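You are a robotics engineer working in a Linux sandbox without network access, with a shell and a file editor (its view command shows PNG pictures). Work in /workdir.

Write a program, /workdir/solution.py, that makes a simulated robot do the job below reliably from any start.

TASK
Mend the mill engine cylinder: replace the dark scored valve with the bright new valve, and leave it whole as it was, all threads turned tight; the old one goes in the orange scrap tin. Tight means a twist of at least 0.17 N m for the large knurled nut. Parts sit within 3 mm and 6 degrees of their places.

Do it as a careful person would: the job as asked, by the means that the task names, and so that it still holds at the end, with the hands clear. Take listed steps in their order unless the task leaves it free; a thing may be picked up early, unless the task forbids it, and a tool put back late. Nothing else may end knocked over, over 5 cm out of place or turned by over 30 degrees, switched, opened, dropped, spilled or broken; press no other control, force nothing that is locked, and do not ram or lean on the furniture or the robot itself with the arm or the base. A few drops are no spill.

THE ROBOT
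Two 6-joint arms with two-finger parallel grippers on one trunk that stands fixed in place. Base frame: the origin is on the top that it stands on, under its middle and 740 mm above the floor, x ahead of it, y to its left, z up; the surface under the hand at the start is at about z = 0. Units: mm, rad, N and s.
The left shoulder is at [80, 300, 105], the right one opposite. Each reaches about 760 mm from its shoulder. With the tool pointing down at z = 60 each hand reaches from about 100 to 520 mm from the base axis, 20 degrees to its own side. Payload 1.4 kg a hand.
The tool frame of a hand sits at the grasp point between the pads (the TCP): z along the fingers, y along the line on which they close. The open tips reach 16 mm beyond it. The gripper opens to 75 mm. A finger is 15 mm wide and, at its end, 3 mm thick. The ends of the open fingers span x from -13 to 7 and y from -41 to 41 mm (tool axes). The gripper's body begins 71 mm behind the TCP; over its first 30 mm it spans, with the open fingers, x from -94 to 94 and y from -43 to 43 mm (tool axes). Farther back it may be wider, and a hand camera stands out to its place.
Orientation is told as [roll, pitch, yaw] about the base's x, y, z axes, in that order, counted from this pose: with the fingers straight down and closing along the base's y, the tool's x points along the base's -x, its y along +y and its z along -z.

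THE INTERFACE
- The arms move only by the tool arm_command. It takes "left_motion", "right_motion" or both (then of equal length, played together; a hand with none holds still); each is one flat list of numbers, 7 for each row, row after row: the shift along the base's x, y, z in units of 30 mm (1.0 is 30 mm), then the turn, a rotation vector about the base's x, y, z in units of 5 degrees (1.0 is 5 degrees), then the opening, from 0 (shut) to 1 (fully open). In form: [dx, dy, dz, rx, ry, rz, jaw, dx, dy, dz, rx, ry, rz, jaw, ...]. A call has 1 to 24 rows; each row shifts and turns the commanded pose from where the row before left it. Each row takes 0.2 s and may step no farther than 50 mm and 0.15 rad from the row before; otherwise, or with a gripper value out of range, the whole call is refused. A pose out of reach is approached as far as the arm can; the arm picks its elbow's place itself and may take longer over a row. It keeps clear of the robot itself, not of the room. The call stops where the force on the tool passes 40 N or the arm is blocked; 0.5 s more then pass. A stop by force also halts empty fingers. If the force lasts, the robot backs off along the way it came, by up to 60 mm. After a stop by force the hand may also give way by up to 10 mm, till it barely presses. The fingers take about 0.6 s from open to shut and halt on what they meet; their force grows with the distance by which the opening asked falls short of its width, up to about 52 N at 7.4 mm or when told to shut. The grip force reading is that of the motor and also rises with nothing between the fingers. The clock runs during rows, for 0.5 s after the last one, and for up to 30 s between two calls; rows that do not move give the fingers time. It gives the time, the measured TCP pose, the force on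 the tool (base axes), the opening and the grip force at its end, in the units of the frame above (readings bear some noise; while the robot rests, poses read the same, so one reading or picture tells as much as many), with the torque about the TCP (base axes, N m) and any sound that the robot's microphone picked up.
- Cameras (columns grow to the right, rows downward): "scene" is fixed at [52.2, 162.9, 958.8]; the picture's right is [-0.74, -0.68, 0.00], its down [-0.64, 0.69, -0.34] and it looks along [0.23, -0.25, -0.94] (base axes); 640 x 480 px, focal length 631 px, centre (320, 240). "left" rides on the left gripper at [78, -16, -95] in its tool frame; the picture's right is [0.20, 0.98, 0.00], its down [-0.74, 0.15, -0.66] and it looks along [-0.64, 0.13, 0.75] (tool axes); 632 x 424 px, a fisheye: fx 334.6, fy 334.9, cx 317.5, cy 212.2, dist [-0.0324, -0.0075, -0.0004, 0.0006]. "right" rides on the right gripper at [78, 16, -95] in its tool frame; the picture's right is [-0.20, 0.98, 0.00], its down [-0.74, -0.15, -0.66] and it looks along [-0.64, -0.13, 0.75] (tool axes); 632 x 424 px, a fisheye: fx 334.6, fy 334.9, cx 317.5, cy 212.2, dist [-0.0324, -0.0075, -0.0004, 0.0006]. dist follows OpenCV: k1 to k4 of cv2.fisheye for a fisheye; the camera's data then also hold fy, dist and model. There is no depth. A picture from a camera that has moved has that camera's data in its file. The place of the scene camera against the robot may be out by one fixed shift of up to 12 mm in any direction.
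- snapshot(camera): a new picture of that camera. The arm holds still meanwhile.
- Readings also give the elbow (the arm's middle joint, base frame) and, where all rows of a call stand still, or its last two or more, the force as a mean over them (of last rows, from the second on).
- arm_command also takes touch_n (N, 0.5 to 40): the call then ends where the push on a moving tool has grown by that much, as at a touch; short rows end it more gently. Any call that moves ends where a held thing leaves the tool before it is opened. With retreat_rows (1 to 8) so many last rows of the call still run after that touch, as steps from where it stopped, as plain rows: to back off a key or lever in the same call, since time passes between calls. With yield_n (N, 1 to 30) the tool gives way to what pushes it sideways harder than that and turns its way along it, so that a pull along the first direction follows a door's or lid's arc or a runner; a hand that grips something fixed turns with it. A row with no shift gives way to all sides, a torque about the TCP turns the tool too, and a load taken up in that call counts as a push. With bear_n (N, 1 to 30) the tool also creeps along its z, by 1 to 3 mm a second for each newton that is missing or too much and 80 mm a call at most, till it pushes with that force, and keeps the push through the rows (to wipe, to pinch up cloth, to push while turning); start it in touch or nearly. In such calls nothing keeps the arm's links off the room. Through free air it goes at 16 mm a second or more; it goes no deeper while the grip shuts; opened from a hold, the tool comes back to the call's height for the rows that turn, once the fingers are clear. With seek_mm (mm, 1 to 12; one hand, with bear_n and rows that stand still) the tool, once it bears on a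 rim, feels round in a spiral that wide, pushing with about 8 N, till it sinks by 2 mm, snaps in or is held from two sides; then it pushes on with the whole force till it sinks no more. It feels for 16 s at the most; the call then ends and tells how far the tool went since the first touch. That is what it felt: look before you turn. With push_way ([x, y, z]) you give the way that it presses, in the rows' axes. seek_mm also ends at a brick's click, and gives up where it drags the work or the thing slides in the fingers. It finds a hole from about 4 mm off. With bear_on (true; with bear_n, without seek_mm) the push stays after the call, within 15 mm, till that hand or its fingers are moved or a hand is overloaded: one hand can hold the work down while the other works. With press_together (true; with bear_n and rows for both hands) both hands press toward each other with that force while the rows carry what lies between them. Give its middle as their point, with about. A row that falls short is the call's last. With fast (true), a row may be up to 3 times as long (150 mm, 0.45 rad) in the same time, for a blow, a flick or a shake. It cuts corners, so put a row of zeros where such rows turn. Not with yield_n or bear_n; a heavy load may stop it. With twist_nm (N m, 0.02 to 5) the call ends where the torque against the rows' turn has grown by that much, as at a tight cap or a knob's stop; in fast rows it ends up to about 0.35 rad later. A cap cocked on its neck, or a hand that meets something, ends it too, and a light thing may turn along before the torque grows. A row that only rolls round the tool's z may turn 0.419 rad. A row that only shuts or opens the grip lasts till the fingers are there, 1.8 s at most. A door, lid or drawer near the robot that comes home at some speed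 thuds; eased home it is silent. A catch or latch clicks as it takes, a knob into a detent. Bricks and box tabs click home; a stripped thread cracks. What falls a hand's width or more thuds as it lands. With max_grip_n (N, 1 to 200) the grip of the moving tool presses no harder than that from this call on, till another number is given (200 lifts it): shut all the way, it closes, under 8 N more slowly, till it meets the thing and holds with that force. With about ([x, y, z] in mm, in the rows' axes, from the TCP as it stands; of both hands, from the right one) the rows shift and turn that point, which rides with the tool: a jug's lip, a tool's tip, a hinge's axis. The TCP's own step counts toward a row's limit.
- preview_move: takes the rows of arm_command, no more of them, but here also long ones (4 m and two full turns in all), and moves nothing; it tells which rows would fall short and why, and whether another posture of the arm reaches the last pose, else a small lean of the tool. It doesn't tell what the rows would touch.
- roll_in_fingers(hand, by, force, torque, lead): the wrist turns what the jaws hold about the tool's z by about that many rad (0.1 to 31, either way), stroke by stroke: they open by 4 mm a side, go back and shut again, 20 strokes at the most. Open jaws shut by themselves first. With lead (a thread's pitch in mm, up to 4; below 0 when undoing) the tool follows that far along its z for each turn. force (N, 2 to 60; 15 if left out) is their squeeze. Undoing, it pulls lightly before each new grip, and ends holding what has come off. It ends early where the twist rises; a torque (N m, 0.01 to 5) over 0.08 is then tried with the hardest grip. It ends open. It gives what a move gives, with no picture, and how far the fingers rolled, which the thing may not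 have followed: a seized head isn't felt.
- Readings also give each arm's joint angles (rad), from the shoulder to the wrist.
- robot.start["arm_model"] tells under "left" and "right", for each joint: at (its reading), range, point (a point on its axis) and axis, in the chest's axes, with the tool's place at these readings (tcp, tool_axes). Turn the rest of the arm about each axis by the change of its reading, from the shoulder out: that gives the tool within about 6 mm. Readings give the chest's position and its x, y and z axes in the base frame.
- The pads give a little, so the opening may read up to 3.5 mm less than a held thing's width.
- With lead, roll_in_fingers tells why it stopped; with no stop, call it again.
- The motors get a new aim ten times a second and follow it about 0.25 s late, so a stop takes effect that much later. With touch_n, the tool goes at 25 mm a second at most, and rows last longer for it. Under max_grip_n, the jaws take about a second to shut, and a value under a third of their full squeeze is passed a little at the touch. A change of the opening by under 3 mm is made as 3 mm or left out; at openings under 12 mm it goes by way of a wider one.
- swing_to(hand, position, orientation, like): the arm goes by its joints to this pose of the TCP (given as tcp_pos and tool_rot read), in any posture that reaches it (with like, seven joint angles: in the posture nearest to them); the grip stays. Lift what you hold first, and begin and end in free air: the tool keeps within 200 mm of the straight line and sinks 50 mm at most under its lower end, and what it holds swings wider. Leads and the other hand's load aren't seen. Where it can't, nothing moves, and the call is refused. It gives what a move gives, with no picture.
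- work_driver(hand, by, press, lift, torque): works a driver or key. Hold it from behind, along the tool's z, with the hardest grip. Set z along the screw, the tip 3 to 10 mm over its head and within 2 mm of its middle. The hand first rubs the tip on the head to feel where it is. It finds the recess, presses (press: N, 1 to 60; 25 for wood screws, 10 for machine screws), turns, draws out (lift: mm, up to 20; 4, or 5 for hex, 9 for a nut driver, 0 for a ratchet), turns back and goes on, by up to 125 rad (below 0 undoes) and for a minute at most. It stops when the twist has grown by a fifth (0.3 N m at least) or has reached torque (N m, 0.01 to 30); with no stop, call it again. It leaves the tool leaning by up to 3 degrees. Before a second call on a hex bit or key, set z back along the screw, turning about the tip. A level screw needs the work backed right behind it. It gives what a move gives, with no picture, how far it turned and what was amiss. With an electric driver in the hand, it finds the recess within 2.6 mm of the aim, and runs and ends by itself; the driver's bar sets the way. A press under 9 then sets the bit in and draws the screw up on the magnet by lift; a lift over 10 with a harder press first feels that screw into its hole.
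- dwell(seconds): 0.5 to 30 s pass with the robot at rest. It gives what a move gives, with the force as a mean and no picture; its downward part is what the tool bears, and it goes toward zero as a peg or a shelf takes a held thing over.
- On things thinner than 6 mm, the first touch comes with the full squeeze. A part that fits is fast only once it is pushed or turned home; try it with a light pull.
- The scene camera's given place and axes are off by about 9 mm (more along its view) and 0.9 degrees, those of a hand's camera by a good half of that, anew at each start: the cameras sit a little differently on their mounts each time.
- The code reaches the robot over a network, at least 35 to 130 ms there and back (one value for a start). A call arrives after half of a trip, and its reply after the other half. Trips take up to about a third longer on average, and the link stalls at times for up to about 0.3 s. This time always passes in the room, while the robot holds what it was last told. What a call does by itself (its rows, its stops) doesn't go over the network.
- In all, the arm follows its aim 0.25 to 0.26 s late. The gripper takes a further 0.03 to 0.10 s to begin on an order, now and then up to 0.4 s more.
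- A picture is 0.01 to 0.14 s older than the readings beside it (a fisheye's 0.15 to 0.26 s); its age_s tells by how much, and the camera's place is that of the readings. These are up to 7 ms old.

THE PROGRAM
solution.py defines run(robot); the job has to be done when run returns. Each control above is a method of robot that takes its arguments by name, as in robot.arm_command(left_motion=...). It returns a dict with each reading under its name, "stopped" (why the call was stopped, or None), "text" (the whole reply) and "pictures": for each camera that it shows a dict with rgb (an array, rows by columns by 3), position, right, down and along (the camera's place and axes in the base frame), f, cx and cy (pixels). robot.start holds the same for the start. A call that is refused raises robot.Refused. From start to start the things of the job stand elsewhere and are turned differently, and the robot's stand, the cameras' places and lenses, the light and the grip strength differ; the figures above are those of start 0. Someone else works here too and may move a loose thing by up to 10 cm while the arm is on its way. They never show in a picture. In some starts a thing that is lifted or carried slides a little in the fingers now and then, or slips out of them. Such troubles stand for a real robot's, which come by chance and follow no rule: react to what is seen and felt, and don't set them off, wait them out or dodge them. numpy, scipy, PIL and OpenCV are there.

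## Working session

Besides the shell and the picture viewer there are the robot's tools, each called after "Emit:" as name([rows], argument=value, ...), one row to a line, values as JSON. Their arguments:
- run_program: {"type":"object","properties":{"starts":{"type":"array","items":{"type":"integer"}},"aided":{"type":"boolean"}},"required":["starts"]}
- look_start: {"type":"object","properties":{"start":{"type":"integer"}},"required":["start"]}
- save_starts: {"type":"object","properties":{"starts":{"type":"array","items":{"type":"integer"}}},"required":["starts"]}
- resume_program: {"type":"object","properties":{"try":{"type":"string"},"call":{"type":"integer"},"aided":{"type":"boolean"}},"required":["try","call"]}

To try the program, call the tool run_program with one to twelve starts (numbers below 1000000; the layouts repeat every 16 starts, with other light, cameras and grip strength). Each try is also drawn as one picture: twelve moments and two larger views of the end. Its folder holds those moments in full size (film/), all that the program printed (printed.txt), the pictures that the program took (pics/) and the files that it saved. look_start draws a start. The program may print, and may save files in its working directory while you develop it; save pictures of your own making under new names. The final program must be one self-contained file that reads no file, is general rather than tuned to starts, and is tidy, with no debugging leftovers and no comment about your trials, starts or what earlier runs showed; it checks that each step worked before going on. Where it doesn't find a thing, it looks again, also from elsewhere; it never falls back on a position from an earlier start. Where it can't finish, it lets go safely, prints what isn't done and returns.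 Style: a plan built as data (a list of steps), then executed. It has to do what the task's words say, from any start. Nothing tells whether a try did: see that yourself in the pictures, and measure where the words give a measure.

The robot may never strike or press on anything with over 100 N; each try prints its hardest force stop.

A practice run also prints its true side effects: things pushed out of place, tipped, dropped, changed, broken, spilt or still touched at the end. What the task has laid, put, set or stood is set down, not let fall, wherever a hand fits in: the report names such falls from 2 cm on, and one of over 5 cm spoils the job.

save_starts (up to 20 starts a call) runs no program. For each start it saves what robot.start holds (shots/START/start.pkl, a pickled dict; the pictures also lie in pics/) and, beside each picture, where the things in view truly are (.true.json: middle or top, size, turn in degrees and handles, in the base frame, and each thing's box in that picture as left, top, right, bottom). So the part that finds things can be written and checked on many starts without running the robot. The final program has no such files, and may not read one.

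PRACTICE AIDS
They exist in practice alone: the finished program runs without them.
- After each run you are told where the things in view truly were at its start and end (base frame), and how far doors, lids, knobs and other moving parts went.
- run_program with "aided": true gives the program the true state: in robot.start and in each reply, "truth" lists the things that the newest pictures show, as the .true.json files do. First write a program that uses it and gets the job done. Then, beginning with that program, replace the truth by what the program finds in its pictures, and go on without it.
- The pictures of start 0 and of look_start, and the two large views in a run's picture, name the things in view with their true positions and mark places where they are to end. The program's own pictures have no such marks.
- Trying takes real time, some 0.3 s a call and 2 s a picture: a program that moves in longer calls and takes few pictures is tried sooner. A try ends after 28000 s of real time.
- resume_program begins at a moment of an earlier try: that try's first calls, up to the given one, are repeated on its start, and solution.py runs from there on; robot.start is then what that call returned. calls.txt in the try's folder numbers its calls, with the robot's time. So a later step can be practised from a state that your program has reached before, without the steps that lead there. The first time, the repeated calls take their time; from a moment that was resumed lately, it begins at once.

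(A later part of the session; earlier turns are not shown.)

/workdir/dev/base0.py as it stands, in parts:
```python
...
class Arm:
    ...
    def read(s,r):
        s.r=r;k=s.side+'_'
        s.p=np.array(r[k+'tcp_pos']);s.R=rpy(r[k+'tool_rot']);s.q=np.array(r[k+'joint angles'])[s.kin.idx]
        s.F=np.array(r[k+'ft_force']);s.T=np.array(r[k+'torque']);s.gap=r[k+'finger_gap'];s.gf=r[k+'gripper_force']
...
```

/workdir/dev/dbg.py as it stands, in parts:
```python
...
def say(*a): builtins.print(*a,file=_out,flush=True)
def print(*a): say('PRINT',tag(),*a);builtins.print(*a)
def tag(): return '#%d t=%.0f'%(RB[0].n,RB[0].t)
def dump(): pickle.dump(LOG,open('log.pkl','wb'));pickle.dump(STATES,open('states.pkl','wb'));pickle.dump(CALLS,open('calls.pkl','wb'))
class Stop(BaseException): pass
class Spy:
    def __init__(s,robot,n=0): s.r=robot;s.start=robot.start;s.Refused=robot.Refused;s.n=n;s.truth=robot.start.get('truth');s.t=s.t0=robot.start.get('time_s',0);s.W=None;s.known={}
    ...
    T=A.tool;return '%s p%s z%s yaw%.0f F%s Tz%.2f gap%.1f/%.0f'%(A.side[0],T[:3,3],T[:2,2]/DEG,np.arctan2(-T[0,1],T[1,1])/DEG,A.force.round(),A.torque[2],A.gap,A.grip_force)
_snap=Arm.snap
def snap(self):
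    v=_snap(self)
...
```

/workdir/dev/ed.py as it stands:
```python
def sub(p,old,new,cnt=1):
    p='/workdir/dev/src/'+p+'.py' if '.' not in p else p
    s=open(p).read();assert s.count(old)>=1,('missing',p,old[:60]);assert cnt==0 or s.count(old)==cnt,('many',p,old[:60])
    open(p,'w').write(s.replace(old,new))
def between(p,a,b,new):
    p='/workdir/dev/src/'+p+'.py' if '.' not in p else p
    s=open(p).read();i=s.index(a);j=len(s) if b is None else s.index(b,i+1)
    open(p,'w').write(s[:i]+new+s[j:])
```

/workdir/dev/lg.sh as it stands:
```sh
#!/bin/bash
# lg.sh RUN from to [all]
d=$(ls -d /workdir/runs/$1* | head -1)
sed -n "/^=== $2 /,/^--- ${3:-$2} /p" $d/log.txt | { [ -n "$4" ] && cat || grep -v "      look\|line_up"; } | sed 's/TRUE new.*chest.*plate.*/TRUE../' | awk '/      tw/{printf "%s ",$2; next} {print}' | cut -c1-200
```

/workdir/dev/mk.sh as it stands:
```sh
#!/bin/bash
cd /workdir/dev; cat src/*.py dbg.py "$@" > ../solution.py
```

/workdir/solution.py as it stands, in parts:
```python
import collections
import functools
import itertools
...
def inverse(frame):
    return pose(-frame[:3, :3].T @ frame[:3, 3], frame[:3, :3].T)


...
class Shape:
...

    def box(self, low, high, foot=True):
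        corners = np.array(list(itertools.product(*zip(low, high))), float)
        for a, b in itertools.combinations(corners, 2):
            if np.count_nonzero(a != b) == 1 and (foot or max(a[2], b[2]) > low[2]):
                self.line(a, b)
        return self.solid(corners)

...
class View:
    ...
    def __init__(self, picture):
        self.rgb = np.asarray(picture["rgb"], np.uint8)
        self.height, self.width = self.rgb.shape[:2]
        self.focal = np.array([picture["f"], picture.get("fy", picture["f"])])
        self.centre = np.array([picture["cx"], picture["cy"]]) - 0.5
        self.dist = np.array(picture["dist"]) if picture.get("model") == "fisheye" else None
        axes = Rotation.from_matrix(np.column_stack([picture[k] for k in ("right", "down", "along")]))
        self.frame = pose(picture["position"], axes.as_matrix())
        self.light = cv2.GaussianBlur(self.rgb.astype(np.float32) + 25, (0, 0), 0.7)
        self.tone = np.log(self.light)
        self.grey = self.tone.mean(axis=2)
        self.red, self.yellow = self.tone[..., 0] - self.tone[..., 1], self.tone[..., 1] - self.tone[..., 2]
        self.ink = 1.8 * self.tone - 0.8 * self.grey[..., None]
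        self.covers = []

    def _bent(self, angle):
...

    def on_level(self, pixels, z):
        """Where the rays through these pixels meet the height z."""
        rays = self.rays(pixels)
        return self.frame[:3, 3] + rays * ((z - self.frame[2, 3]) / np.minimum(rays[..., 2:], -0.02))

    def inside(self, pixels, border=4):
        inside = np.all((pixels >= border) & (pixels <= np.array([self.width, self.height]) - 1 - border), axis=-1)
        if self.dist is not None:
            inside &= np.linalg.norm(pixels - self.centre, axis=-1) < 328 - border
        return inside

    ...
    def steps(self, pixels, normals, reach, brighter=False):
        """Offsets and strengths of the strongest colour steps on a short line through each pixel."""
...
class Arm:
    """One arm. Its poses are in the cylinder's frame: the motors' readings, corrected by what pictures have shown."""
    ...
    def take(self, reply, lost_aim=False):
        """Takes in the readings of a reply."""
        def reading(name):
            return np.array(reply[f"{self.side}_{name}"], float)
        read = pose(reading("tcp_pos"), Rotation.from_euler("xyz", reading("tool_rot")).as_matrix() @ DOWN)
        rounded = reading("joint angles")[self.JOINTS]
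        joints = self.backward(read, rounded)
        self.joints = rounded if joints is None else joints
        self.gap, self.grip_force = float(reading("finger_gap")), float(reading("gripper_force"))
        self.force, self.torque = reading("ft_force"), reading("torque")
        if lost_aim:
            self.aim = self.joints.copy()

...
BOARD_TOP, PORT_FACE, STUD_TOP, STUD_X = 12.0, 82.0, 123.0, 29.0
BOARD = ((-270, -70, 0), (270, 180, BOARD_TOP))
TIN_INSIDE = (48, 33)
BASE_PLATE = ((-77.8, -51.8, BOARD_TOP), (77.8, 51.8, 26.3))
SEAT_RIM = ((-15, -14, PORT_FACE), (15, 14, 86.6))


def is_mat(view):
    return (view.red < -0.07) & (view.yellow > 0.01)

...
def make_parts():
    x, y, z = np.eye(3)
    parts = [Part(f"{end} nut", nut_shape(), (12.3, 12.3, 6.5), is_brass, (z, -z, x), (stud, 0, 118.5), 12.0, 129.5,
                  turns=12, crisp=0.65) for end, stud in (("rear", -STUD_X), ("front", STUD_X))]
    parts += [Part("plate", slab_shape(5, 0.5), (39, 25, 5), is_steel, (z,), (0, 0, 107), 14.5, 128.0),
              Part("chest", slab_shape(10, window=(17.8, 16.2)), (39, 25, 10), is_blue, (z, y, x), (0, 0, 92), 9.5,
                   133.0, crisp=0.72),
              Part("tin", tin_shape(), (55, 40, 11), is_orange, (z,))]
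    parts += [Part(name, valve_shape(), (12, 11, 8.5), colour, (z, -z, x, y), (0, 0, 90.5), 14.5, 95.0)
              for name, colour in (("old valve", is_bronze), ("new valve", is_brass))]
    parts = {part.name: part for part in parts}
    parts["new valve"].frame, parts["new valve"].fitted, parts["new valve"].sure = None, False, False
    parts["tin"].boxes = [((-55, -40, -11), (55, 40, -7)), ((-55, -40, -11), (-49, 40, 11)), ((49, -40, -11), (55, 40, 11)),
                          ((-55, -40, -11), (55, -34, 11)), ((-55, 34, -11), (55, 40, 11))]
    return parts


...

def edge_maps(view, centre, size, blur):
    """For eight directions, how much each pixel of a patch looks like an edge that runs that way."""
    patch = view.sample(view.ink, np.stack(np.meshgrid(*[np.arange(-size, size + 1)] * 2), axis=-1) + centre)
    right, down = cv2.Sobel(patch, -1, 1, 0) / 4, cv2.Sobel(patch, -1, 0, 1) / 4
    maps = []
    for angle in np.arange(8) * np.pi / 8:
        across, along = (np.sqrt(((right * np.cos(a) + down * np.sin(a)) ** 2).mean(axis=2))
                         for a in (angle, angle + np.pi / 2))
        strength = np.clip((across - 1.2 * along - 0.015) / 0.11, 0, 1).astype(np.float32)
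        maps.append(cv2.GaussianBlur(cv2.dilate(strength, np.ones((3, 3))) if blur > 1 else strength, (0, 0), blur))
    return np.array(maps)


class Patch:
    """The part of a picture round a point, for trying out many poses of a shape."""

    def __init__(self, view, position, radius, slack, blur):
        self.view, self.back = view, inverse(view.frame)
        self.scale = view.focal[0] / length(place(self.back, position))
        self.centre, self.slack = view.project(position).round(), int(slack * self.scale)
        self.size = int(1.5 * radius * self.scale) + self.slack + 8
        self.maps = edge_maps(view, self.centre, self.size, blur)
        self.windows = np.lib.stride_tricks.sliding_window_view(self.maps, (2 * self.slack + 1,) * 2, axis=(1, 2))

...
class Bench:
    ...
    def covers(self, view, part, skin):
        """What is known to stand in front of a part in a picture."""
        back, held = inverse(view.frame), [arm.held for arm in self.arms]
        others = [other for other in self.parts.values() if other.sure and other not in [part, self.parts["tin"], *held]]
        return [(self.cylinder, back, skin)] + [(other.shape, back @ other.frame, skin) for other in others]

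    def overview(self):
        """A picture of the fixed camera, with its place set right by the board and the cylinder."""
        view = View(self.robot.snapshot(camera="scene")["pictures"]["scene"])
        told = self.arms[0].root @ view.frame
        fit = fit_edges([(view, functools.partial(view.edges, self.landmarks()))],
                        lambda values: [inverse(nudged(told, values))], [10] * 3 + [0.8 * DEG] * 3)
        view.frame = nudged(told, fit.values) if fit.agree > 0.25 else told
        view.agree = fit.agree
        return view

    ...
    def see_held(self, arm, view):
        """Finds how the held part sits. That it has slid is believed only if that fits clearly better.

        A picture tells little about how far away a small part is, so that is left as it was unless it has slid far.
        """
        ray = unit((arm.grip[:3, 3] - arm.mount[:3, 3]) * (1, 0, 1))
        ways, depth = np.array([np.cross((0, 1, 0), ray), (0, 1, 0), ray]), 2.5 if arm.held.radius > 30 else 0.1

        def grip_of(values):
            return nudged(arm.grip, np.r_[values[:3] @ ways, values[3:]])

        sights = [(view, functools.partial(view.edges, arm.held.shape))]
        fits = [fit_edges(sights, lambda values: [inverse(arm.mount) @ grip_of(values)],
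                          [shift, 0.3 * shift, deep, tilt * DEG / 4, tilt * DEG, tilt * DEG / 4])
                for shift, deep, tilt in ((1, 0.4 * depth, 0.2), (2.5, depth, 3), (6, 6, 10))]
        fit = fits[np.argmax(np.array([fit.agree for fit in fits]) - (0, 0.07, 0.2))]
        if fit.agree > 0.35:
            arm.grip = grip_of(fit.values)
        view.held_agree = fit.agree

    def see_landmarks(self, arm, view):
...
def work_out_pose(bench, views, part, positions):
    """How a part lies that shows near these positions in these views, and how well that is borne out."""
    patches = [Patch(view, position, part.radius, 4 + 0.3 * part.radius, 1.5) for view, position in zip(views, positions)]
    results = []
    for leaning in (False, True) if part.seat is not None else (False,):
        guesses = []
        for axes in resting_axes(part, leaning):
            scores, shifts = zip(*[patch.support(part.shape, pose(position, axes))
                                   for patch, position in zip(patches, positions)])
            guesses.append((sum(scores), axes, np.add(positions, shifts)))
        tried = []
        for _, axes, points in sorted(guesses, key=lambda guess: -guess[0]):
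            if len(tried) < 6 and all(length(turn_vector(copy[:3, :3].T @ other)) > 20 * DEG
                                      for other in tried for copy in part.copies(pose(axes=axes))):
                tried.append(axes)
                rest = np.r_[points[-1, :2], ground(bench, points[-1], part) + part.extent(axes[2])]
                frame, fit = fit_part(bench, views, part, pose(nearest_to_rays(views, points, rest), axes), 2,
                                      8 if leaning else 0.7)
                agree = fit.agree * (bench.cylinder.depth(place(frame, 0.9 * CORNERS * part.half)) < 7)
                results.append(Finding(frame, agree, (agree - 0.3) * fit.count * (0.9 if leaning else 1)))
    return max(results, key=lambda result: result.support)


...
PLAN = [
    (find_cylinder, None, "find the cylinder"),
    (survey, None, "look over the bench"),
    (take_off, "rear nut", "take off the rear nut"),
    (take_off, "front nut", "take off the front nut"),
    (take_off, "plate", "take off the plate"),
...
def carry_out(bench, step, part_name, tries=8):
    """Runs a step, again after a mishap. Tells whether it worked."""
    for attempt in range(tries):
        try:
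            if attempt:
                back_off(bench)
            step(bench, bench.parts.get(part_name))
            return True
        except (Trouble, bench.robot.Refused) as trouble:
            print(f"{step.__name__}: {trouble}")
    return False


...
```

```bash
cd /workdir/dev; cat > /tmp/p.py <<'EOF'
exec(open('ed.py').read())
sub('10_geom','import collections\n','''"""Mends the mill engine cylinder: strips it, swaps the scored valve for the new one and builds it up again.

The motors' readings are too rough for the work, so every close move is steered by the hand's camera: the edges of the
known shapes are laid on its pictures. PLAN, at the end of the file, lists the steps. Units: mm, rad, N and N m.
"""
import collections
''')
between('30_view','    def on_level(','    def inside(','')
sub('30_view','        self.covers = []\n','        self.covers, self.agree = [], 0.0\n')
sub('50_arm','''        self.gap, self.grip_force = float(reading("finger_gap")), float(reading("gripper_force"))
        self.force, self.torque = reading("ft_force"), reading("torque")
''','''        self.gap, self.torque = float(reading("finger_gap")), reading("torque")
''')
sub('70_bench','        view.held_agree = fit.agree\n','')
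sub('70_bench','        view.agree = fit.agree\n','')
sub('70_bench','''        back, held = inverse(view.frame), [arm.held for arm in self.arms]
        others = [other for other in self.parts.values() if other.sure and other not in [part, self.parts["tin"], *held]]
''','''        back, skipped = inverse(view.frame), [part, self.parts["tin"]] + [arm.held for arm in self.arms]
        others = [other for other in self.parts.values() if other.sure and other not in skipped]
''')
sub('20_shape','def box(self, low, high, foot=True):','def box(self, low, high):')
sub('20_shape',' and (foot or max(a[2], b[2]) > low[2]):',':')
sub('60_things','''    parts["tin"].boxes = [((-55, -40, -11), (55, 40, -7)), ((-55, -40, -11), (-49, 40, 11)), ((49, -40, -11), (55, 40, 11)),
                          ((-55, -40, -11), (55, -34, 11)), ((-55, 34, -11), (55, 40, 11))]
''','''    parts["tin"].boxes = TIN_FLOOR_AND_WALLS
''')
sub('60_things','''TIN_INSIDE = (48, 33)
''','')
sub('60_things','''SEAT_RIM = ((-15, -14, PORT_FACE), (15, 14, 86.6))
''','''SEAT_RIM = ((-15, -14, PORT_FACE), (15, 14, 86.6))
TIN_INSIDE = (48, 33)
TIN_FLOOR_AND_WALLS = [((-55, -40, -11), (55, 40, -7)), ((-55, -40, -11), (-49, 40, 11)),
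                       ((49, -40, -11), (55, 40, 11)), ((-55, -40, -11), (55, -34, 11)), ((-55, 34, -11), (55, 40, 11))]
''')
sub('75_find','''    patches = [Patch(view, position, part.radius, 4 + 0.3 * part.radius, 1.5) for view, position in zip(views, positions)]
''','''    patches = [Patch(view, position, part.radius) for view, position in zip(views, positions)]
''')
sub('65_pose','def edge_maps(view, centre, size, blur):','def edge_maps(view, centre, size):')
sub('65_pose','cv2.GaussianBlur(cv2.dilate(strength, np.ones((3, 3))) if blur > 1 else strength, (0, 0), blur)','cv2.GaussianBlur(cv2.dilate(strength, np.ones((3, 3))), (0, 0), 1.5)')
sub('65_pose','def __init__(self, view, position, radius, slack, blur):','def __init__(self, view, position, radius):')
sub('65_pose','int(slack * self.scale)','int((4 + 0.3 * radius) * self.scale)')
sub('65_pose','edge_maps(view, self.centre, self.size, blur)','edge_maps(view, self.centre, self.size)')
sub('90_job','''    """Runs a step, again after a mishap. Tells whether it worked."""''','''    """Runs a step, and again after any kind of mishap. Tells whether it worked."""''')
sub('90_job','except (Trouble, bench.robot.Refused) as trouble:','except Exception as trouble:')
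sub('dbg.py' and '/workdir/dev/dbg.py','_snap=Arm.snap\n','''_take=Arm.take
def take(self,reply,*a,**k):
    _take(self,reply,*a,**k);self.force=np.array(reply[self.side+'_ft_force'],float);self.grip_force=float(reply[self.side+'_gripper_force'])
Arm.take=take
_snap=Arm.snap
''')
sub('/workdir/dev/dbg.py',"def print(*a): say('PRINT',tag(),*a);builtins.print(*a)","""def print(*a):
    import sys
    say('PRINT',tag(),*a);builtins.print(*a)
    if sys.exc_info()[0] not in (None,Trouble): say(traceback.format_exc());builtins.print('BUG')""")
EOF
python /tmp/p.py; grep -n "Patch(\|edge_maps(\|\.box(" src/*.py; awk 'length>120{print FILENAME": "FNR": "length}' src/*.py; ./mk.sh; python -c "import ast;ast.parse(open('/workdir/solution.py').read())"
```

```text
src/60_things.py:44:    shape = Shape().box(*BASE_PLATE).join(Shape(6).box(*BOARD)).oblong(39, 25, PORT_FACE)
src/65_pose.py:6:def edge_maps(view, centre, size):
src/65_pose.py:27:        self.maps = edge_maps(view, self.centre, self.size)
src/75_find.py:89:    patches = [Patch(view, position, part.radius) for view, position in zip(views, positions)]
```

Emit:
run_program(starts=[208,209,210,211,212,213,215,217,218,219,221,223])

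```text
start 208: the program ran to its end; ended at 1004 s after 853 calls; force stops 0; side effects: none; picture: runs/029_start208/film.png
truly, at the start (base frame, mm): bright new valve middle [236.0, -209.0, 21.0], turned 66.0 degrees; blue valve chest middle [240.0, 25.0, 92.0], turned -90.0 degrees; bright chest plate middle [240.0, 25.0, 107.0], turned -90.0 degrees; large knurled nut middle [240.0, 54.0, 118.0], turned -90.0 degrees; large knurled nut middle [240.0, -4.0, 118.0], turned -90.0 degrees; orange scrap tin top [315.0, -175.0, 16.0], turned -90.0 degrees; orange scrap tin middle [315.0, -175.0, 23.0], turned -90.0 degrees; yellow duster middle [279.0, 506.0, 13.0], its own corners [[166.0, 430.0, 1.0], [383.0, 436.0, 1.0], [379.0, 591.0, 1.0], [178.0, 590.0, 1.0]], 40% lying open; valve leaflet middle [565.0, 66.0, 133.0], turned -85.0 degrees; valve repair board middle [295.0, 25.0, 6.0], turned -90.0 degrees; blue mill cylinder middle [240.0, 25.0, 68.0], turned -90.0 degrees
truly, at the end (base frame, mm): blue valve chest middle [240.0, 26.0, 92.0], turned -91.0 degrees; bright chest plate middle [240.0, 25.0, 107.0], turned -90.0 degrees; dark scored valve middle [319.0, -178.0, 25.0], turned -62.0 degrees; orange scrap tin top [315.0, -175.0, 16.0], turned -90.0 degrees; orange scrap tin middle [315.0, -175.0, 23.0], turned -90.0 degrees; yellow duster middle [279.0, 506.0, 13.0], its own corners [[166.0, 430.0, 1.0], [383.0, 436.0, 1.0], [379.0, 591.0, 1.0], [178.0, 590.0, 1.0]], 40% lying open; blue mill cylinder middle [240.0, 25.0, 68.0], turned -90.0 degrees
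The cylinder is mended.

start 209: the program ran to its end; ended at 914 s after 746 calls; force stops 0; side effects: none; picture: runs/029_start209/film.png
truly, at the start (base frame, mm): bright new valve middle [191.0, -72.0, 21.0], turned -36.0 degrees; blue valve chest middle [240.0, 125.0, 92.0], turned -90.0 degrees; bright chest plate middle [240.0, 125.0, 107.0], turned -90.0 degrees; large knurled nut middle [240.0, 154.0, 118.0], turned -90.0 degrees; large knurled nut middle [240.0, 96.0, 118.0], turned -90.0 degrees; orange scrap tin top [315.0, -75.0, 16.0], turned -90.0 degrees; valve repair board middle [295.0, 125.0, 6.0], turned -90.0 degrees; valve leaflet middle [556.0, 118.0, 133.0], turned -88.0 degrees; blue mill cylinder middle [240.0, 125.0, 68.0], turned -90.0 degrees; orange scrap tin middle [315.0, -75.0, 23.0], turned -90.0 degrees; yellow duster middle [279.0, 606.0, 13.0], its own corners [[166.0, 530.0, 1.0], [383.0, 536.0, 1.0], [379.0, 691.0, 1.0], [178.0, 690.0, 1.0]], 40% lying open
truly, at the end (base frame, mm): blue valve chest middle [240.0, 126.0, 92.0], turned -90.0 degrees; bright chest plate middle [240.0, 126.0, 107.0], turned -90.0 degrees; large knurled nut middle [240.0, 154.0, 118.0], turned -107.0 degrees; large knurled nut middle [240.0, 96.0, 118.0], turned -107.0 degrees; dark scored valve middle [314.0, -77.0, 25.0], turned -56.0 degrees; orange scrap tin top [315.0, -75.0, 16.0], turned -90.0 degrees; blue mill cylinder middle [240.0, 125.0, 68.0], turned -90.0 degrees; valve repair board middle [295.0, 125.0, 6.0], turned -90.0 degrees; orange scrap tin middle [315.0, -75.0, 23.0], turned -90.0 degrees
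The cylinder is mended.

start 210: the program ran to its end; ended at 853 s after 658 calls; force stops 0; side effects: none; picture: runs/029_start210/film.png
truly, at the start (base frame, mm): bright new valve middle [234.0, -60.0, 21.0], turned -56.0 degrees; blue valve chest middle [290.0, 75.0, 92.0], turned -90.0 degrees; bright chest plate middle [290.0, 75.0, 107.0], turned -90.0 degrees; large knurled nut middle [290.0, 104.0, 118.0], turned -90.0 degrees; large knurled nut middle [290.0, 46.0, 118.0], turned -90.0 degrees; orange scrap tin top [365.0, -125.0, 16.0], turned -90.0 degrees; orange scrap tin middle [365.0, -125.0, 23.0], turned -90.0 degrees; valve repair board middle [345.0, 75.0, 6.0], turned -90.0 degrees; blue mill cylinder middle [290.0, 75.0, 68.0], turned -90.0 degrees; yellow duster middle [329.0, 556.0, 13.0], its own corners [[216.0, 480.0, 1.0], [433.0, 486.0, 1.0], [429.0, 641.0, 1.0], [228.0, 640.0, 1.0]], 40% lying open; valve leaflet middle [609.0, 77.0, 133.0], turned -90.0 degrees
truly, at the end (base frame, mm): blue valve chest middle [290.0, 76.0, 92.0], turned -90.0 degrees; bright chest plate middle [290.0, 75.0, 107.0], turned -90.0 degrees; dark scored valve middle [365.0, -124.0, 25.0], turned -55.0 degrees; orange scrap tin top [365.0, -125.0, 16.0], turned -90.0 degrees; blue mill cylinder middle [290.0, 75.0, 68.0], turned -90.0 degrees; orange scrap tin middle [365.0, -125.0, 23.0], turned -90.0 degrees; valve repair board middle [345.0, 75.0, 6.0], turned -90.0 degrees; yellow duster middle [329.0, 556.0, 13.0], its own corners [[216.0, 480.0, 1.0], [433.0, 486.0, 1.0], [429.0, 641.0, 1.0], [228.0, 640.0, 1.0]], 40% lying open
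The cylinder is mended.

start 211: the program ran to its end; ended at 1073 s after 999 calls; force stops 0; side effects: none; picture: runs/029_start211/film.png
truly, at the start (base frame, mm): bright new valve middle [204.0, 56.0, 9.0], turned -177.0 degrees; blue valve chest middle [290.0, 75.0, 92.0], turned -90.0 degrees; bright chest plate middle [290.0, 75.0, 107.0], turned -90.0 degrees; large knurled nut middle [290.0, 104.0, 118.0], turned -90.0 degrees; large knurled nut middle [290.0, 46.0, 118.0], turned -90.0 degrees; orange scrap tin top [365.0, -125.0, 16.0], turned -90.0 degrees; orange scrap tin middle [365.0, -125.0, 23.0], turned -90.0 degrees; valve repair board middle [345.0, 75.0, 6.0], turned -90.0 degrees; blue mill cylinder middle [290.0, 75.0, 68.0], turned -90.0 degrees; yellow duster middle [329.0, 556.0, 13.0], its own corners [[216.0, 480.0, 1.0], [433.0, 486.0, 1.0], [429.0, 641.0, 1.0], [228.0, 640.0, 1.0]], 40% lying open; valve leaflet middle [619.0, 103.0, 133.0], turned -89.0 degrees
truly, at the end (base frame, mm): blue valve chest middle [290.0, 76.0, 92.0], turned -90.0 degrees; bright chest plate middle [290.0, 75.0, 107.0], turned -90.0 degrees; large knurled nut middle [290.0, 104.0, 118.0], turned -104.0 degrees; large knurled nut middle [290.0, 46.0, 118.0], turned -104.0 degrees; dark scored valve middle [366.0, -132.0, 25.0], turned -53.0 degrees; orange scrap tin top [365.0, -125.0, 16.0], turned -90.0 degrees; orange scrap tin middle [365.0, -125.0, 23.0], turned -90.0 degrees; blue mill cylinder middle [290.0, 75.0, 68.0], turned -90.0 degrees; yellow duster middle [329.0, 556.0, 13.0], its own corners [[216.0, 480.0, 1.0], [433.0, 486.0, 1.0], [429.0, 641.0, 1.0], [228.0, 640.0, 1.0]], 40% lying open; valve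 repair board middle [345.0, 75.0, 6.0], turned -90.0 degrees
put_back: the chest is not where it should be
put_back: the left hand is held up
The cylinder is mended.

start 212: the program ran to its end; ended at 1017 s after 829 calls; force stops 0; side effects: none; picture: runs/029_start212/film.png
truly, at the start (base frame, mm): bright new valve middle [187.0, -82.0, 9.0], turned -33.0 degrees; blue valve chest middle [290.0, 75.0, 92.0], turned -90.0 degrees; bright chest plate middle [290.0, 75.0, 107.0], turned -90.0 degrees; large knurled nut middle [290.0, 104.0, 118.0], turned -90.0 degrees; large knurled nut middle [290.0, 46.0, 118.0], turned -90.0 degrees; orange scrap tin top [361.0, -89.0, 16.0], turned -62.0 degrees; orange scrap tin middle [361.0, -89.0, 23.0], turned -62.0 degrees; valve repair board middle [345.0, 75.0, 6.0], turned -90.0 degrees; blue mill cylinder middle [290.0, 75.0, 68.0], turned -90.0 degrees; valve leaflet middle [621.0, 149.0, 133.0], turned -91.0 degrees; yellow duster middle [329.0, 556.0, 13.0], its own corners [[216.0, 480.0, 1.0], [433.0, 486.0, 1.0], [429.0, 641.0, 1.0], [228.0, 640.0, 1.0]], 40% lying open
truly, at the end (base frame, mm): blue valve chest middle [290.0, 76.0, 92.0], turned -90.0 degrees; bright chest plate middle [290.0, 75.0, 107.0], turned -90.0 degrees; large knurled nut middle [290.0, 104.0, 118.0], turned -105.0 degrees; large knurled nut middle [290.0, 46.0, 118.0], turned -90.0 degrees; dark scored valve middle [363.0, -91.0, 25.0], turned -53.0 degrees; orange scrap tin top [361.0, -89.0, 16.0], turned -62.0 degrees; blue mill cylinder middle [290.0, 75.0, 68.0], turned -90.0 degrees; orange scrap tin middle [361.0, -89.0, 23.0], turned -62.0 degrees; yellow duster middle [329.0,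 556.0, 13.0], its own corners [[216.0, 480.0, 1.0], [433.0, 486.0, 1.0], [429.0, 641.0, 1.0], [228.0, 640.0, 1.0]], 40% lying open; valve repair board middle [345.0, 75.0, 6.0], turned -90.0 degrees
take_off: the plate slipped out of the fingers
scrap: the old valve slipped out of the fingers
The cylinder is mended.

start 213: the program ran to its end; ended at 1066 s after 813 calls; force stops 0; side effects: none; picture: runs/029_start213/film.png
truly, at the start (base frame, mm): bright new valve middle [197.0, -118.0, 11.0], turned 110.0 degrees; blue valve chest middle [290.0, 75.0, 92.0], turned -90.0 degrees; bright chest plate middle [290.0, 75.0, 107.0], turned -90.0 degrees; large knurled nut middle [290.0, 104.0, 118.0], turned -90.0 degrees; large knurled nut middle [290.0, 46.0, 118.0], turned -90.0 degrees; orange scrap tin top [365.0, -125.0, 16.0], turned -90.0 degrees; orange scrap tin middle [365.0, -125.0, 23.0], turned -90.0 degrees; valve repair board middle [345.0, 75.0, 6.0], turned -90.0 degrees; blue mill cylinder middle [290.0, 75.0, 68.0], turned -90.0 degrees; yellow duster middle [329.0, 556.0, 13.0], its own corners [[216.0, 480.0, 1.0], [433.0, 486.0, 1.0], [429.0, 641.0, 1.0], [228.0, 640.0, 1.0]], 40% lying open; valve leaflet middle [613.0, 42.0, 133.0], turned -94.0 degrees
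truly, at the end (base frame, mm): blue valve chest middle [290.0, 76.0, 92.0], turned -90.0 degrees; bright chest plate middle [290.0, 75.0, 107.0], turned -90.0 degrees; large knurled nut middle [290.0, 46.0, 118.0], turned -107.0 degrees; dark scored valve middle [360.0, -119.0, 25.0], turned 36.0 degrees; orange scrap tin top [365.0, -125.0, 16.0], turned -90.0 degrees; blue mill cylinder middle [290.0, 75.0, 68.0], turned -90.0 degrees; orange scrap tin middle [365.0, -125.0, 23.0], turned -90.0 degrees; valve repair board middle [345.0, 75.0, 6.0], turned -90.0 degrees
take_off: the chest slipped out of the fingers
scrap: the old valve slipped out of the fingers
put_back: the new valve slipped out of the fingers
The cylinder is mended.

start 215: the program ran to its end; ended at 1291 s after 930 calls; force stops 0; side effects: none; picture: runs/029_start215/film.png
truly, at the start (base frame, mm): bright new valve middle [181.0, -44.0, 9.0], turned 11.0 degrees; blue valve chest middle [290.0, 75.0, 92.0], turned -90.0 degrees; bright chest plate middle [290.0, 75.0, 107.0], turned -90.0 degrees; large knurled nut middle [290.0, 104.0, 118.0], turned -90.0 degrees; large knurled nut middle [290.0, 46.0, 118.0], turned -90.0 degrees; orange scrap tin top [365.0, -125.0, 16.0], turned -90.0 degrees; orange scrap tin middle [365.0, -125.0, 23.0], turned -90.0 degrees; valve repair board middle [345.0, 75.0, 6.0], turned -90.0 degrees; blue mill cylinder middle [290.0, 75.0, 68.0], turned -90.0 degrees; yellow duster middle [329.0, 556.0, 13.0], its own corners [[216.0, 480.0, 1.0], [433.0, 486.0, 1.0], [429.0, 641.0, 1.0], [228.0, 640.0, 1.0]], 40% lying open; valve leaflet middle [615.0, 51.0, 133.0], turned -86.0 degrees
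truly, at the end (base frame, mm): blue valve chest middle [291.0, 76.0, 92.0], turned -90.0 degrees; bright chest plate middle [291.0, 75.0, 107.0], turned -90.0 degrees; large knurled nut middle [291.0, 104.0, 118.0], turned -104.0 degrees; large knurled nut middle [291.0, 46.0, 118.0], turned -107.0 degrees; dark scored valve middle [366.0, -128.0, 25.0], turned -53.0 degrees; orange scrap tin top [366.0, -125.0, 16.0], turned -90.0 degrees; blue mill cylinder middle [291.0, 75.0, 68.0], turned -90.0 degrees; orange scrap tin middle [366.0, -125.0, 23.0], turned -90.0 degrees; valve repair board middle [346.0, 75.0, 6.0], turned -90.0 degrees
put_back: the left hand cannot reach its goal
put_back: the new valve slipped out of the fingers
put_back: the left hand cannot reach its goal
The cylinder is mended.

start 217: the program ran to its end; ended at 894 s after 754 calls; force stops 0; side effects: none; picture: runs/029_start217/film.png
truly, at the start (base frame, mm): bright new valve middle [208.0, -19.0, 15.0], turned -138.0 degrees; blue valve chest middle [290.0, 75.0, 92.0], turned -90.0 degrees; bright chest plate middle [290.0, 75.0, 107.0], turned -90.0 degrees; large knurled nut middle [290.0, 104.0, 118.0], turned -90.0 degrees; large knurled nut middle [290.0, 46.0, 118.0], turned -90.0 degrees; orange scrap tin top [357.0, -78.0, 16.0], turned 170.0 degrees; orange scrap tin middle [357.0, -78.0, 23.0], turned 170.0 degrees; valve repair board middle [345.0, 75.0, 6.0], turned -90.0 degrees; blue mill cylinder middle [290.0, 75.0, 68.0], turned -90.0 degrees; yellow duster middle [329.0, 556.0, 13.0], its own corners [[216.0, 480.0, 1.0], [433.0, 486.0, 1.0], [429.0, 641.0, 1.0], [228.0, 640.0, 1.0]], 40% lying open; valve leaflet middle [617.0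, 80.0, 133.0], turned -91.0 degrees
truly, at the end (base frame, mm): blue valve chest middle [290.0, 75.0, 92.0], turned -90.0 degrees; bright chest plate middle [290.0, 75.0, 107.0], turned -90.0 degrees; large knurled nut middle [290.0, 104.0, 118.0], turned -106.0 degrees; large knurled nut middle [290.0, 46.0, 118.0], turned -106.0 degrees; dark scored valve middle [361.0, -83.0, 25.0], turned -51.0 degrees; orange scrap tin top [357.0, -78.0, 16.0], turned 170.0 degrees; blue mill cylinder middle [290.0, 75.0, 68.0], turned -90.0 degrees; orange scrap tin middle [357.0, -78.0, 23.0], turned 170.0 degrees; valve repair board middle [345.0, 75.0, 6.0], turned -90.0 degrees
put_back: the chest is not where it should be
The cylinder is mended.

start 218: the program ran to its end; ended at 987 s after 887 calls; force stops 0; side effects: none; picture: runs/029_start218/film.png
truly, at the start (base frame, mm): bright new valve middle [243.0, 16.0, 21.0], turned 50.0 degrees; blue valve chest middle [290.0, 125.0, 92.0], turned -90.0 degrees; bright chest plate middle [290.0, 125.0, 107.0], turned -90.0 degrees; large knurled nut middle [290.0, 154.0, 118.0], turned -90.0 degrees; large knurled nut middle [290.0, 96.0, 118.0], turned -90.0 degrees; orange scrap tin top [365.0, -75.0, 16.0], turned -90.0 degrees; valve repair board middle [345.0, 125.0, 6.0], turned -90.0 degrees; blue mill cylinder middle [290.0, 125.0, 68.0], turned -90.0 degrees; valve leaflet middle [611.0, 170.0, 133.0], turned -95.0 degrees; orange scrap tin middle [365.0, -75.0, 23.0], turned -90.0 degrees; yellow duster middle [329.0, 606.0, 13.0], its own corners [[216.0, 530.0, 1.0], [433.0, 536.0, 1.0], [429.0, 691.0, 1.0], [228.0, 690.0, 1.0]], 40% lying open
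truly, at the end (base frame, mm): blue valve chest middle [290.0, 125.0, 92.0], turned -90.0 degrees; bright chest plate middle [290.0, 125.0, 107.0], turned -90.0 degrees; large knurled nut middle [290.0, 154.0, 118.0], turned -102.0 degrees; large knurled nut middle [290.0, 96.0, 118.0], turned -134.0 degrees; dark scored valve middle [364.0, -77.0, 25.0], turned -50.0 degrees; orange scrap tin top [365.0, -75.0, 16.0], turned -90.0 degrees; blue mill cylinder middle [290.0, 125.0, 68.0], turned -90.0 degrees; valve repair board middle [345.0, 125.0, 6.0], turned -90.0 degrees; orange scrap tin middle [365.0, -75.0, 23.0], turned -90.0 degrees
take_off: something lies where the chest was to go
put_back: the chest slipped out of the fingers
put_back: the plate slipped out of the fingers
The cylinder is mended.

start 219: the program ran to its end; ended at 950 s after 814 calls; force stops 0; side effects: none; picture: runs/029_start219/film.png
truly, at the start (base frame, mm): bright new valve middle [130.0, -130.0, 21.0], turned -99.0 degrees; blue valve chest middle [190.0, 25.0, 92.0], turned -90.0 degrees; bright chest plate middle [190.0, 25.0, 107.0], turned -90.0 degrees; large knurled nut middle [190.0, 54.0, 118.0], turned -90.0 degrees; large knurled nut middle [190.0, -4.0, 118.0], turned -90.0 degrees; orange scrap tin top [265.0, -175.0, 16.0], turned -90.0 degrees; orange scrap tin middle [265.0, -175.0, 23.0], turned -90.0 degrees; valve leaflet middle [512.0, 64.0, 133.0], turned -87.0 degrees; yellow duster middle [229.0, 506.0, 13.0], its own corners [[116.0, 430.0, 1.0], [333.0, 436.0, 1.0], [329.0, 591.0, 1.0], [128.0, 590.0, 1.0]], 40% lying open; valve repair board middle [245.0, 25.0, 6.0], turned -90.0 degrees; blue mill cylinder middle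 [190.0, 25.0, 68.0], turned -90.0 degrees
truly, at the end (base frame, mm): blue valve chest middle [190.0, 25.0, 92.0], turned -90.0 degrees; bright chest plate middle [191.0, 25.0, 107.0], turned -90.0 degrees; large knurled nut middle [190.0, -4.0, 118.0], turned -132.0 degrees; dark scored valve middle [270.0, -183.0, 25.0], turned -66.0 degrees; orange scrap tin top [265.0, -175.0, 16.0], turned -90.0 degrees; orange scrap tin middle [265.0, -175.0, 23.0], turned -90.0 degrees; blue mill cylinder middle [190.0, 25.0, 68.0], turned -90.0 degrees; yellow duster middle [229.0, 506.0, 13.0], its own corners [[116.0, 430.0, 1.0], [333.0, 436.0, 1.0], [329.0, 591.0, 1.0], [128.0, 590.0, 1.0]], 40% lying open; valve leaflet middle [512.0, 64.0, 133.0], turned -87.0 degrees; valve repair board middle [245.0, 25.0, 6.0], turned -90.0 degrees
The cylinder is mended.

start 221: the program ran to its end; ended at 818 s after 692 calls; force stops 0; side effects: none; picture: runs/029_start221/film.png
truly, at the start (base frame, mm): bright new valve middle [293.0, -31.0, 21.0], turned 78.0 degrees; blue valve chest middle [290.0, 75.0, 92.0], turned -90.0 degrees; bright chest plate middle [290.0, 75.0, 107.0], turned -90.0 degrees; large knurled nut middle [290.0, 104.0, 118.0], turned -90.0 degrees; large knurled nut middle [290.0, 46.0, 118.0], turned -90.0 degrees; orange scrap tin top [365.0, -125.0, 16.0], turned -90.0 degrees; orange scrap tin middle [365.0, -125.0, 23.0], turned -90.0 degrees; valve repair board middle [345.0, 75.0, 6.0], turned -90.0 degrees; blue mill cylinder middle [290.0, 75.0, 68.0], turned -90.0 degrees; yellow duster middle [329.0, 556.0, 13.0], its own corners [[216.0, 480.0, 1.0], [433.0, 486.0, 1.0], [429.0, 641.0, 1.0], [228.0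, 640.0, 1.0]], 40% lying open; valve leaflet middle [621.0, 96.0, 133.0], turned -91.0 degrees
truly, at the end (base frame, mm): blue valve chest middle [290.0, 76.0, 92.0], turned -90.0 degrees; bright chest plate middle [290.0, 75.0, 107.0], turned -90.0 degrees; large knurled nut middle [290.0, 104.0, 118.0], turned -107.0 degrees; large knurled nut middle [290.0, 46.0, 118.0], turned -106.0 degrees; dark scored valve middle [367.0, -125.0, 25.0], turned -54.0 degrees; orange scrap tin top [365.0, -125.0, 16.0], turned -90.0 degrees; blue mill cylinder middle [290.0, 75.0, 68.0], turned -90.0 degrees; orange scrap tin middle [365.0, -125.0, 23.0], turned -90.0 degrees; valve repair board middle [345.0, 75.0, 6.0], turned -90.0 degrees; yellow duster middle [329.0, 556.0, 13.0], its own corners [[216.0, 480.0, 1.0], [433.0, 486.0, 1.0], [429.0, 641.0, 1.0], [228.0, 640.0, 1.0]], 40% lying open
The cylinder is mended.

start 223: the program ran to its end; ended at 868 s after 741 calls; force stops 0; side effects: none; picture: runs/029_start223/film.png
truly, at the start (base frame, mm): bright new valve middle [129.0, 16.0, 9.0], turned -61.0 degrees; blue valve chest middle [240.0, 175.0, 92.0], turned -90.0 degrees; bright chest plate middle [240.0, 175.0, 107.0], turned -90.0 degrees; large knurled nut middle [240.0, 204.0, 118.0], turned -90.0 degrees; large knurled nut middle [240.0, 146.0, 118.0], turned -90.0 degrees; orange scrap tin top [315.0, -25.0, 16.0], turned -90.0 degrees; valve leaflet middle [554.0, 300.0, 133.0], turned -88.0 degrees; valve repair board middle [295.0, 175.0, 6.0], turned -90.0 degrees; blue mill cylinder middle [240.0, 175.0, 68.0], turned -90.0 degrees; orange scrap tin middle [315.0, -25.0, 23.0], turned -90.0 degrees; yellow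 duster middle [279.0, 656.0, 13.0], its own corners [[166.0, 580.0, 1.0], [383.0, 586.0, 1.0], [379.0, 741.0, 1.0], [178.0, 740.0, 1.0]], 40% lying open
truly, at the end (base frame, mm): blue valve chest middle [240.0, 175.0, 92.0], turned -90.0 degrees; bright chest plate middle [240.0, 176.0, 107.0], turned -90.0 degrees; large knurled nut middle [240.0, 204.0, 118.0], turned -80.0 degrees; large knurled nut middle [240.0, 146.0, 118.0], turned -108.0 degrees; dark scored valve middle [317.0, -30.0, 25.0], turned -51.0 degrees; orange scrap tin top [315.0, -25.0, 16.0], turned -90.0 degrees; blue mill cylinder middle [240.0, 175.0, 68.0], turned -90.0 degrees; valve repair board middle [295.0, 175.0, 6.0], turned -90.0 degrees; valve leaflet middle [554.0, 300.0, 133.0], turned -88.0 degrees
The cylinder is mended.
```

View /workdir/runs/029_start208/film.png

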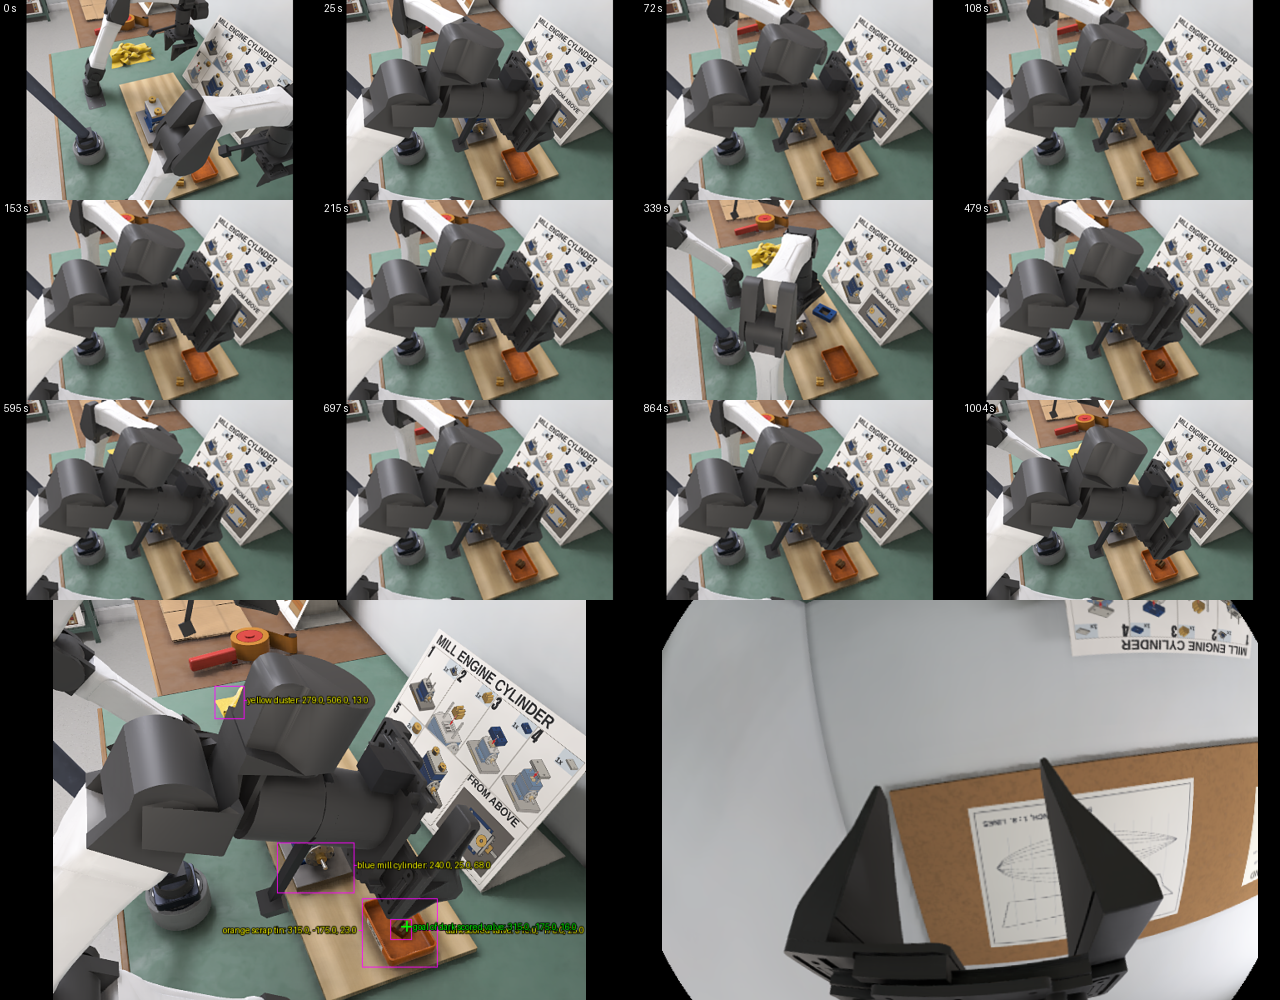

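```bash
cd /workdir/dev; for d in /workdir/runs/029_*; do echo "$(basename $d) seat $(grep seating_error $d/log.txt | awk '{printf "%s ",$4}') tight $(grep pull_tight $d/log.txt | awk '{for(i=1;i<=NF;i++) if($i~/^Tz/) printf "%s/%s ",$4,$i}') nutz $(grep -A1 'watch.*nut' $d/log.txt | grep -B1 '^--- 1[01]' | grep -o '[0-9.]*\]/' | tr '\n' ' ')"; done; ./lg.sh 029_start215 7 7 | cut -c1-150 | head -70
```

```text
029_start208 seat 0.60 0.10 0.13  tight True/Tz0.05 True/Tz0.08  nutz 118.6]/ 118.5]/ 
029_start209 seat 0.55 0.19 0.26  tight True/Tz-0.01 True/Tz0.01  nutz 119.3]/ 119.1]/ 
029_start210 seat 0.53 0.11 0.13  tight True/Tz0.01 True/Tz0.03  nutz 118.4]/ 118.3]/ 
029_start211 seat 0.64 0.15 0.12  tight True/Tz0.01 True/Tz0.04  nutz 118.9]/ 118.9]/ 
029_start212 seat 0.59 0.19 0.07  tight False/Tz0.01 True/Tz-0.04 True/Tz0.02  nutz 118.6]/ 118.6]/ 
029_start213 seat 0.31 0.17 0.06  tight True/Tz-0.01 True/Tz0.05  nutz 118.8]/ 118.6]/ 
029_start215 seat 0.45 0.23 0.06  tight True/Tz0.03 True/Tz0.00  nutz 118.4]/ 118.5]/ 
029_start217 seat 0.51 0.09 0.18  tight True/Tz0.02 True/Tz-0.03  nutz 118.8]/ 118.6]/ 
029_start218 seat 0.53 0.16 0.19  tight True/Tz-0.02 True/Tz0.01  nutz 119.2]/ 118.7]/ 
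029_start219 seat 0.59 0.06 0.18  tight True/Tz0.02 True/Tz0.02  nutz 118.4]/ 118.3]/ 
029_start221 seat 0.63 0.15 0.23  tight True/Tz-0.03 True/Tz0.04  nutz 118.8]/ 118.6]/ 
029_start223 seat 0.64 0.19 0.21  tight True/Tz-0.01 True/Tz0.02  nutz 118.5]/ 118.4]/ 
=== 7 put_back new valve #296 t=385 real 756
    work_out_pose #301 t=394 2 [ 121.4 -110.7   10. ]/100.9/179.1 0.66 sup 73
    work_out_pose #301 t=394 2 [ 117.9 -111.3   13.4]/-107.1/67.0 0.51 sup 34
  inspect #301 t=394 new valve [ 119.9 -109.1    8.5] left [ 121.4 -110.7    8.5]/100.9/180.0 
    watch #304 t=405 new valve [ 120.6 -110.9    9.6]/101.8/179.3 
    watch #306 t=407 new valve [ 120.3 -111.     9.4]/102.6/179.4 
    watch #310 t=410 new valve [ 120.2 -112.4    9.8]/104.9/179.2 
    close_on #317 t=417 l p[ 122.4 -121.6   19.7] z[-9.5 35.5] yaw105 F[1. 1. 0.] Tz-0.03 gap21.3/59 
  grasp #319 t=418 new valve l p[ 121.2 -120.9   65.4] z[-9.5 35.6] yaw105 F[-1. -0. -1.] Tz0.00 gap21.3/59 
    touch_down #326 t=438 1.1 l p[-230.2  -18.4   37.7] z[36.8 -0.6] yaw180 F[0. 0. 2.] Tz-0.02 gap21.3/59 [-221.8  -18.4   26.4]/-177.3/99.9 
    let_go #327 t=439 l p[-230.8  -17.3   38.5] z[36.8 -0.6] yaw180 F[-1.  0.  0.] Tz0.01 gap35.3/0
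  put_down #328 t=440 l p[-230.9  -15.6   84.4] z[36.8 -0.7] yaw180 F[ 0.  1. -0.] Tz0.00 gap35.3/0 
  relay #328 t=440 True new valve 
    work_out_pose #334 t=453 2 [-223.7  -18.2   24.4]/38.4/90.9 0.70 sup 105
    work_out_pose #334 t=453 2 [-226.7  -19.3   32.7]/42.3/65.8 0.45 sup 25
  inspect #334 t=453 new valve [-221.8  -18.4   20.5] left [-223.7  -18.2   24. ]/-141.6/90.0 
    watch #337 t=470 new valve [-222.8  -18.1   24.8]/-146.8/91.8 
  grasp #337 t=470 RAISED the left hand cannot reach its goal
  relay #337 t=470 RAISED the left hand cannot reach its goal
  insert #337 t=470 RAISED the left hand cannot reach its goal
PRINT #337 t=470 put_back: the left hand cannot reach its goal
    let_go #338 t=471 l p[-217.7  -17.3   81.1] z[-36.7   0.1] yaw-180 F[-1. -0. -0.] Tz0.01 gap58.1/0
    watch #342 t=488 new valve [-224.   -18.4   27.1]/114.8/90.2 
    watch #344 t=490 new valve [-224.   -18.2   26.1]/164.5/90.5 
    watch #347 t=492 new valve [-224.2  -18.6   27.3]/-172.3/90.1 
    close_on #350 t=495 l p[-217.7  -19.1   36.7] z[-24.1  -0.1] yaw-0 F[ 0. -0.  0.] Tz0.01 gap21.3/58 
  grasp #352 t=497 new valve l p[-217.9  -20.9   84.6] z[-24.1  -0.2] yaw-0 F[ 0.  0. -1.] Tz0.00 gap21.3/59 
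   !#354 stopped in row 8 (left hand): the held thing left the tool; the commanded pose is now the measured one ['stopped in row 8 (left hand): the he
  put_down #354 t=505 RAISED the new valve slipped out of the fingers
  relay #354 t=505 RAISED the new valve slipped out of the fingers
  insert #354 t=505 RAISED the new valve slipped out of the fingers
PRINT #354 t=505 put_back: the new valve slipped out of the fingers
    let_go #355 t=507 l p[-201.5  -41.1   88.9] z[-34.  -0.] yaw155 F[0. 0. 0.] Tz-0.02 gap17.9/0
    work_out_pose #364 t=527 2 [-230.6  -98.6   14.5]/-30.4/90.2 0.70 sup 119
    work_out_pose #364 t=527 2 [-229.2  -97.6   20.6]/-120.2/88.8 0.51 sup 42
  inspect #364 t=527 new valve [-210.3  -40.9   20.5] left [-230.6  -98.6   11. ]/149.6/90.0 
    watch #368 t=543 new valve [-228.7  -97.9   12. ]/150.3/89.1 
    watch #370 t=544 new valve [-229.9 -100.8   10.9]/150.2/89.0 
    watch #372 t=546 new valve [-228.7  -97.9   12.8]/149.2/90.0 
    close_on #375 t=549 l p[-228.7  -96.7   25.3] z[ 4.6 -2.6] yaw149 F[-1. -0.  1.] Tz0.00 gap16.3/59 
  grasp #377 t=551 new valve l p[-228.   -99.8   70.2] z[ 4.6 -2.9] yaw149 F[0. 0. 0.] Tz0.00 gap16.3/59 
    touch_down #382 t=559 0.7 l p[-220.5  -20.    38.6] z[ 5.  -0.1] yaw180 F[-0.  0.  4.] Tz0.00 gap16.0/59 [-219.7  -19.9   24.2]/-180.0/89.0 
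    let_go #383 t=560 l p[-219.5  -20.3   38.9] z[ 5.1 -0.2] yaw180 F[-1.  0. -0.] Tz-0.03 gap30.0/0
  put_down #384 t=562 l p[-219.   -20.7   84.4] z[ 5.1 -0.2] yaw180 F[-2. -1. -1.] Tz0.02 gap30.0/0 
  relay #384 t=562 True new valve 
    work_out_pose #389 t=573 2 [-219.7  -20.1   23.5]/-0.8/90.2 0.65 sup 108
    work_out_pose #389 t=573 2 [-219.9  -17.4   30.4]/-126.0/72.6 0.47 sup 26
  inspect #389 t=573 new valve [-219.7  -19.9   20.5] left [-219.7  -20.1   23. ]/179.2/90.0 
  relay #389 t=573 False new valve 
  shove #397 t=598 new valve 
    work_out_pose #402 t=606 2 [-258.7   -5.    23.5]/3.6/89.9 0.66 sup 118
    work_out_pose #402 t=606 2 [-259.5   -2.2   29.1]/-135.0/75.6 0.49 sup 31
  inspect #402 t=606 new valve [-254.4   -0.1   20.5] left [-258.7   -5.    23. ]/-176.4/90.0 
    watch #405 t=621 new valve [-258.9   -3.6   22.3]/-175.3/88.9 
    watch #407 t=622 new valve [-258.9   -3.6   22.6]/-175.4/88.6 
    watch #409 t=624 new valve [-259.1   -5.4   22.2]/-175.5/90.9 
    close_on #411 t=626 l p[-259.2   -5.7   36.8] z[ 0. -0.] yaw94 F[1. 1. 0.] Tz-0.04 gap23.2/59 
  grasp #413 t=628 new valve l p[-258.5   -6.5   81.4] z[0.2 0.2] yaw94 F[-0. -0. -2.] Tz0.04 gap23.2/59 
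    touch_down #418 t=637 -0.3 l p[-219.2  -19.3   36.1] z[0.1 0.1] yaw179 F[-1.  1.  8.] Tz-0.01 gap23.2/60 [-220.   -19.6   22.7]/-90.4/89.9 
    let_go #419 t=639 l p[-219.3  -19.4   36.5] z[0.3 0.2] yaw180 F[-1. -0. -0.] Tz0.01 gap36.9/0
  put_down #420 t=640 l p[-219.5  -18.8   82.2] z[0.1 0.4] yaw180 F[ 0. -0. -0.] Tz0.00 gap36.9/0 
  relay #420 t=640 True new valve 
    work_out_pose #425 t=651 2 [-219.7  -19.7   23.7]/89.7/90.5 0.64 sup 101
    work_out_pose #425 t=651 2 [-217.9  -20.9   25.1]/-135.9/104.3 0.35 sup 9
  inspect #425 t=651 new valve [-220.   -19.6   20.5] left [-219.7  -19.7   23. ]/-90.3/90.0 
    watch #428 t=667 new valve [-218.9  -19.8   23.8]/-90.1/90.9 
  grasp #428 t=667 RAISED the left hand cannot reach its goal
  relay #428 t=667 RAISED the left hand cannot reach its goal
  insert #428 t=667 RAISED the left hand cannot reach its goal
PRINT #428 t=667 put_back: the left hand cannot reach its goal
```

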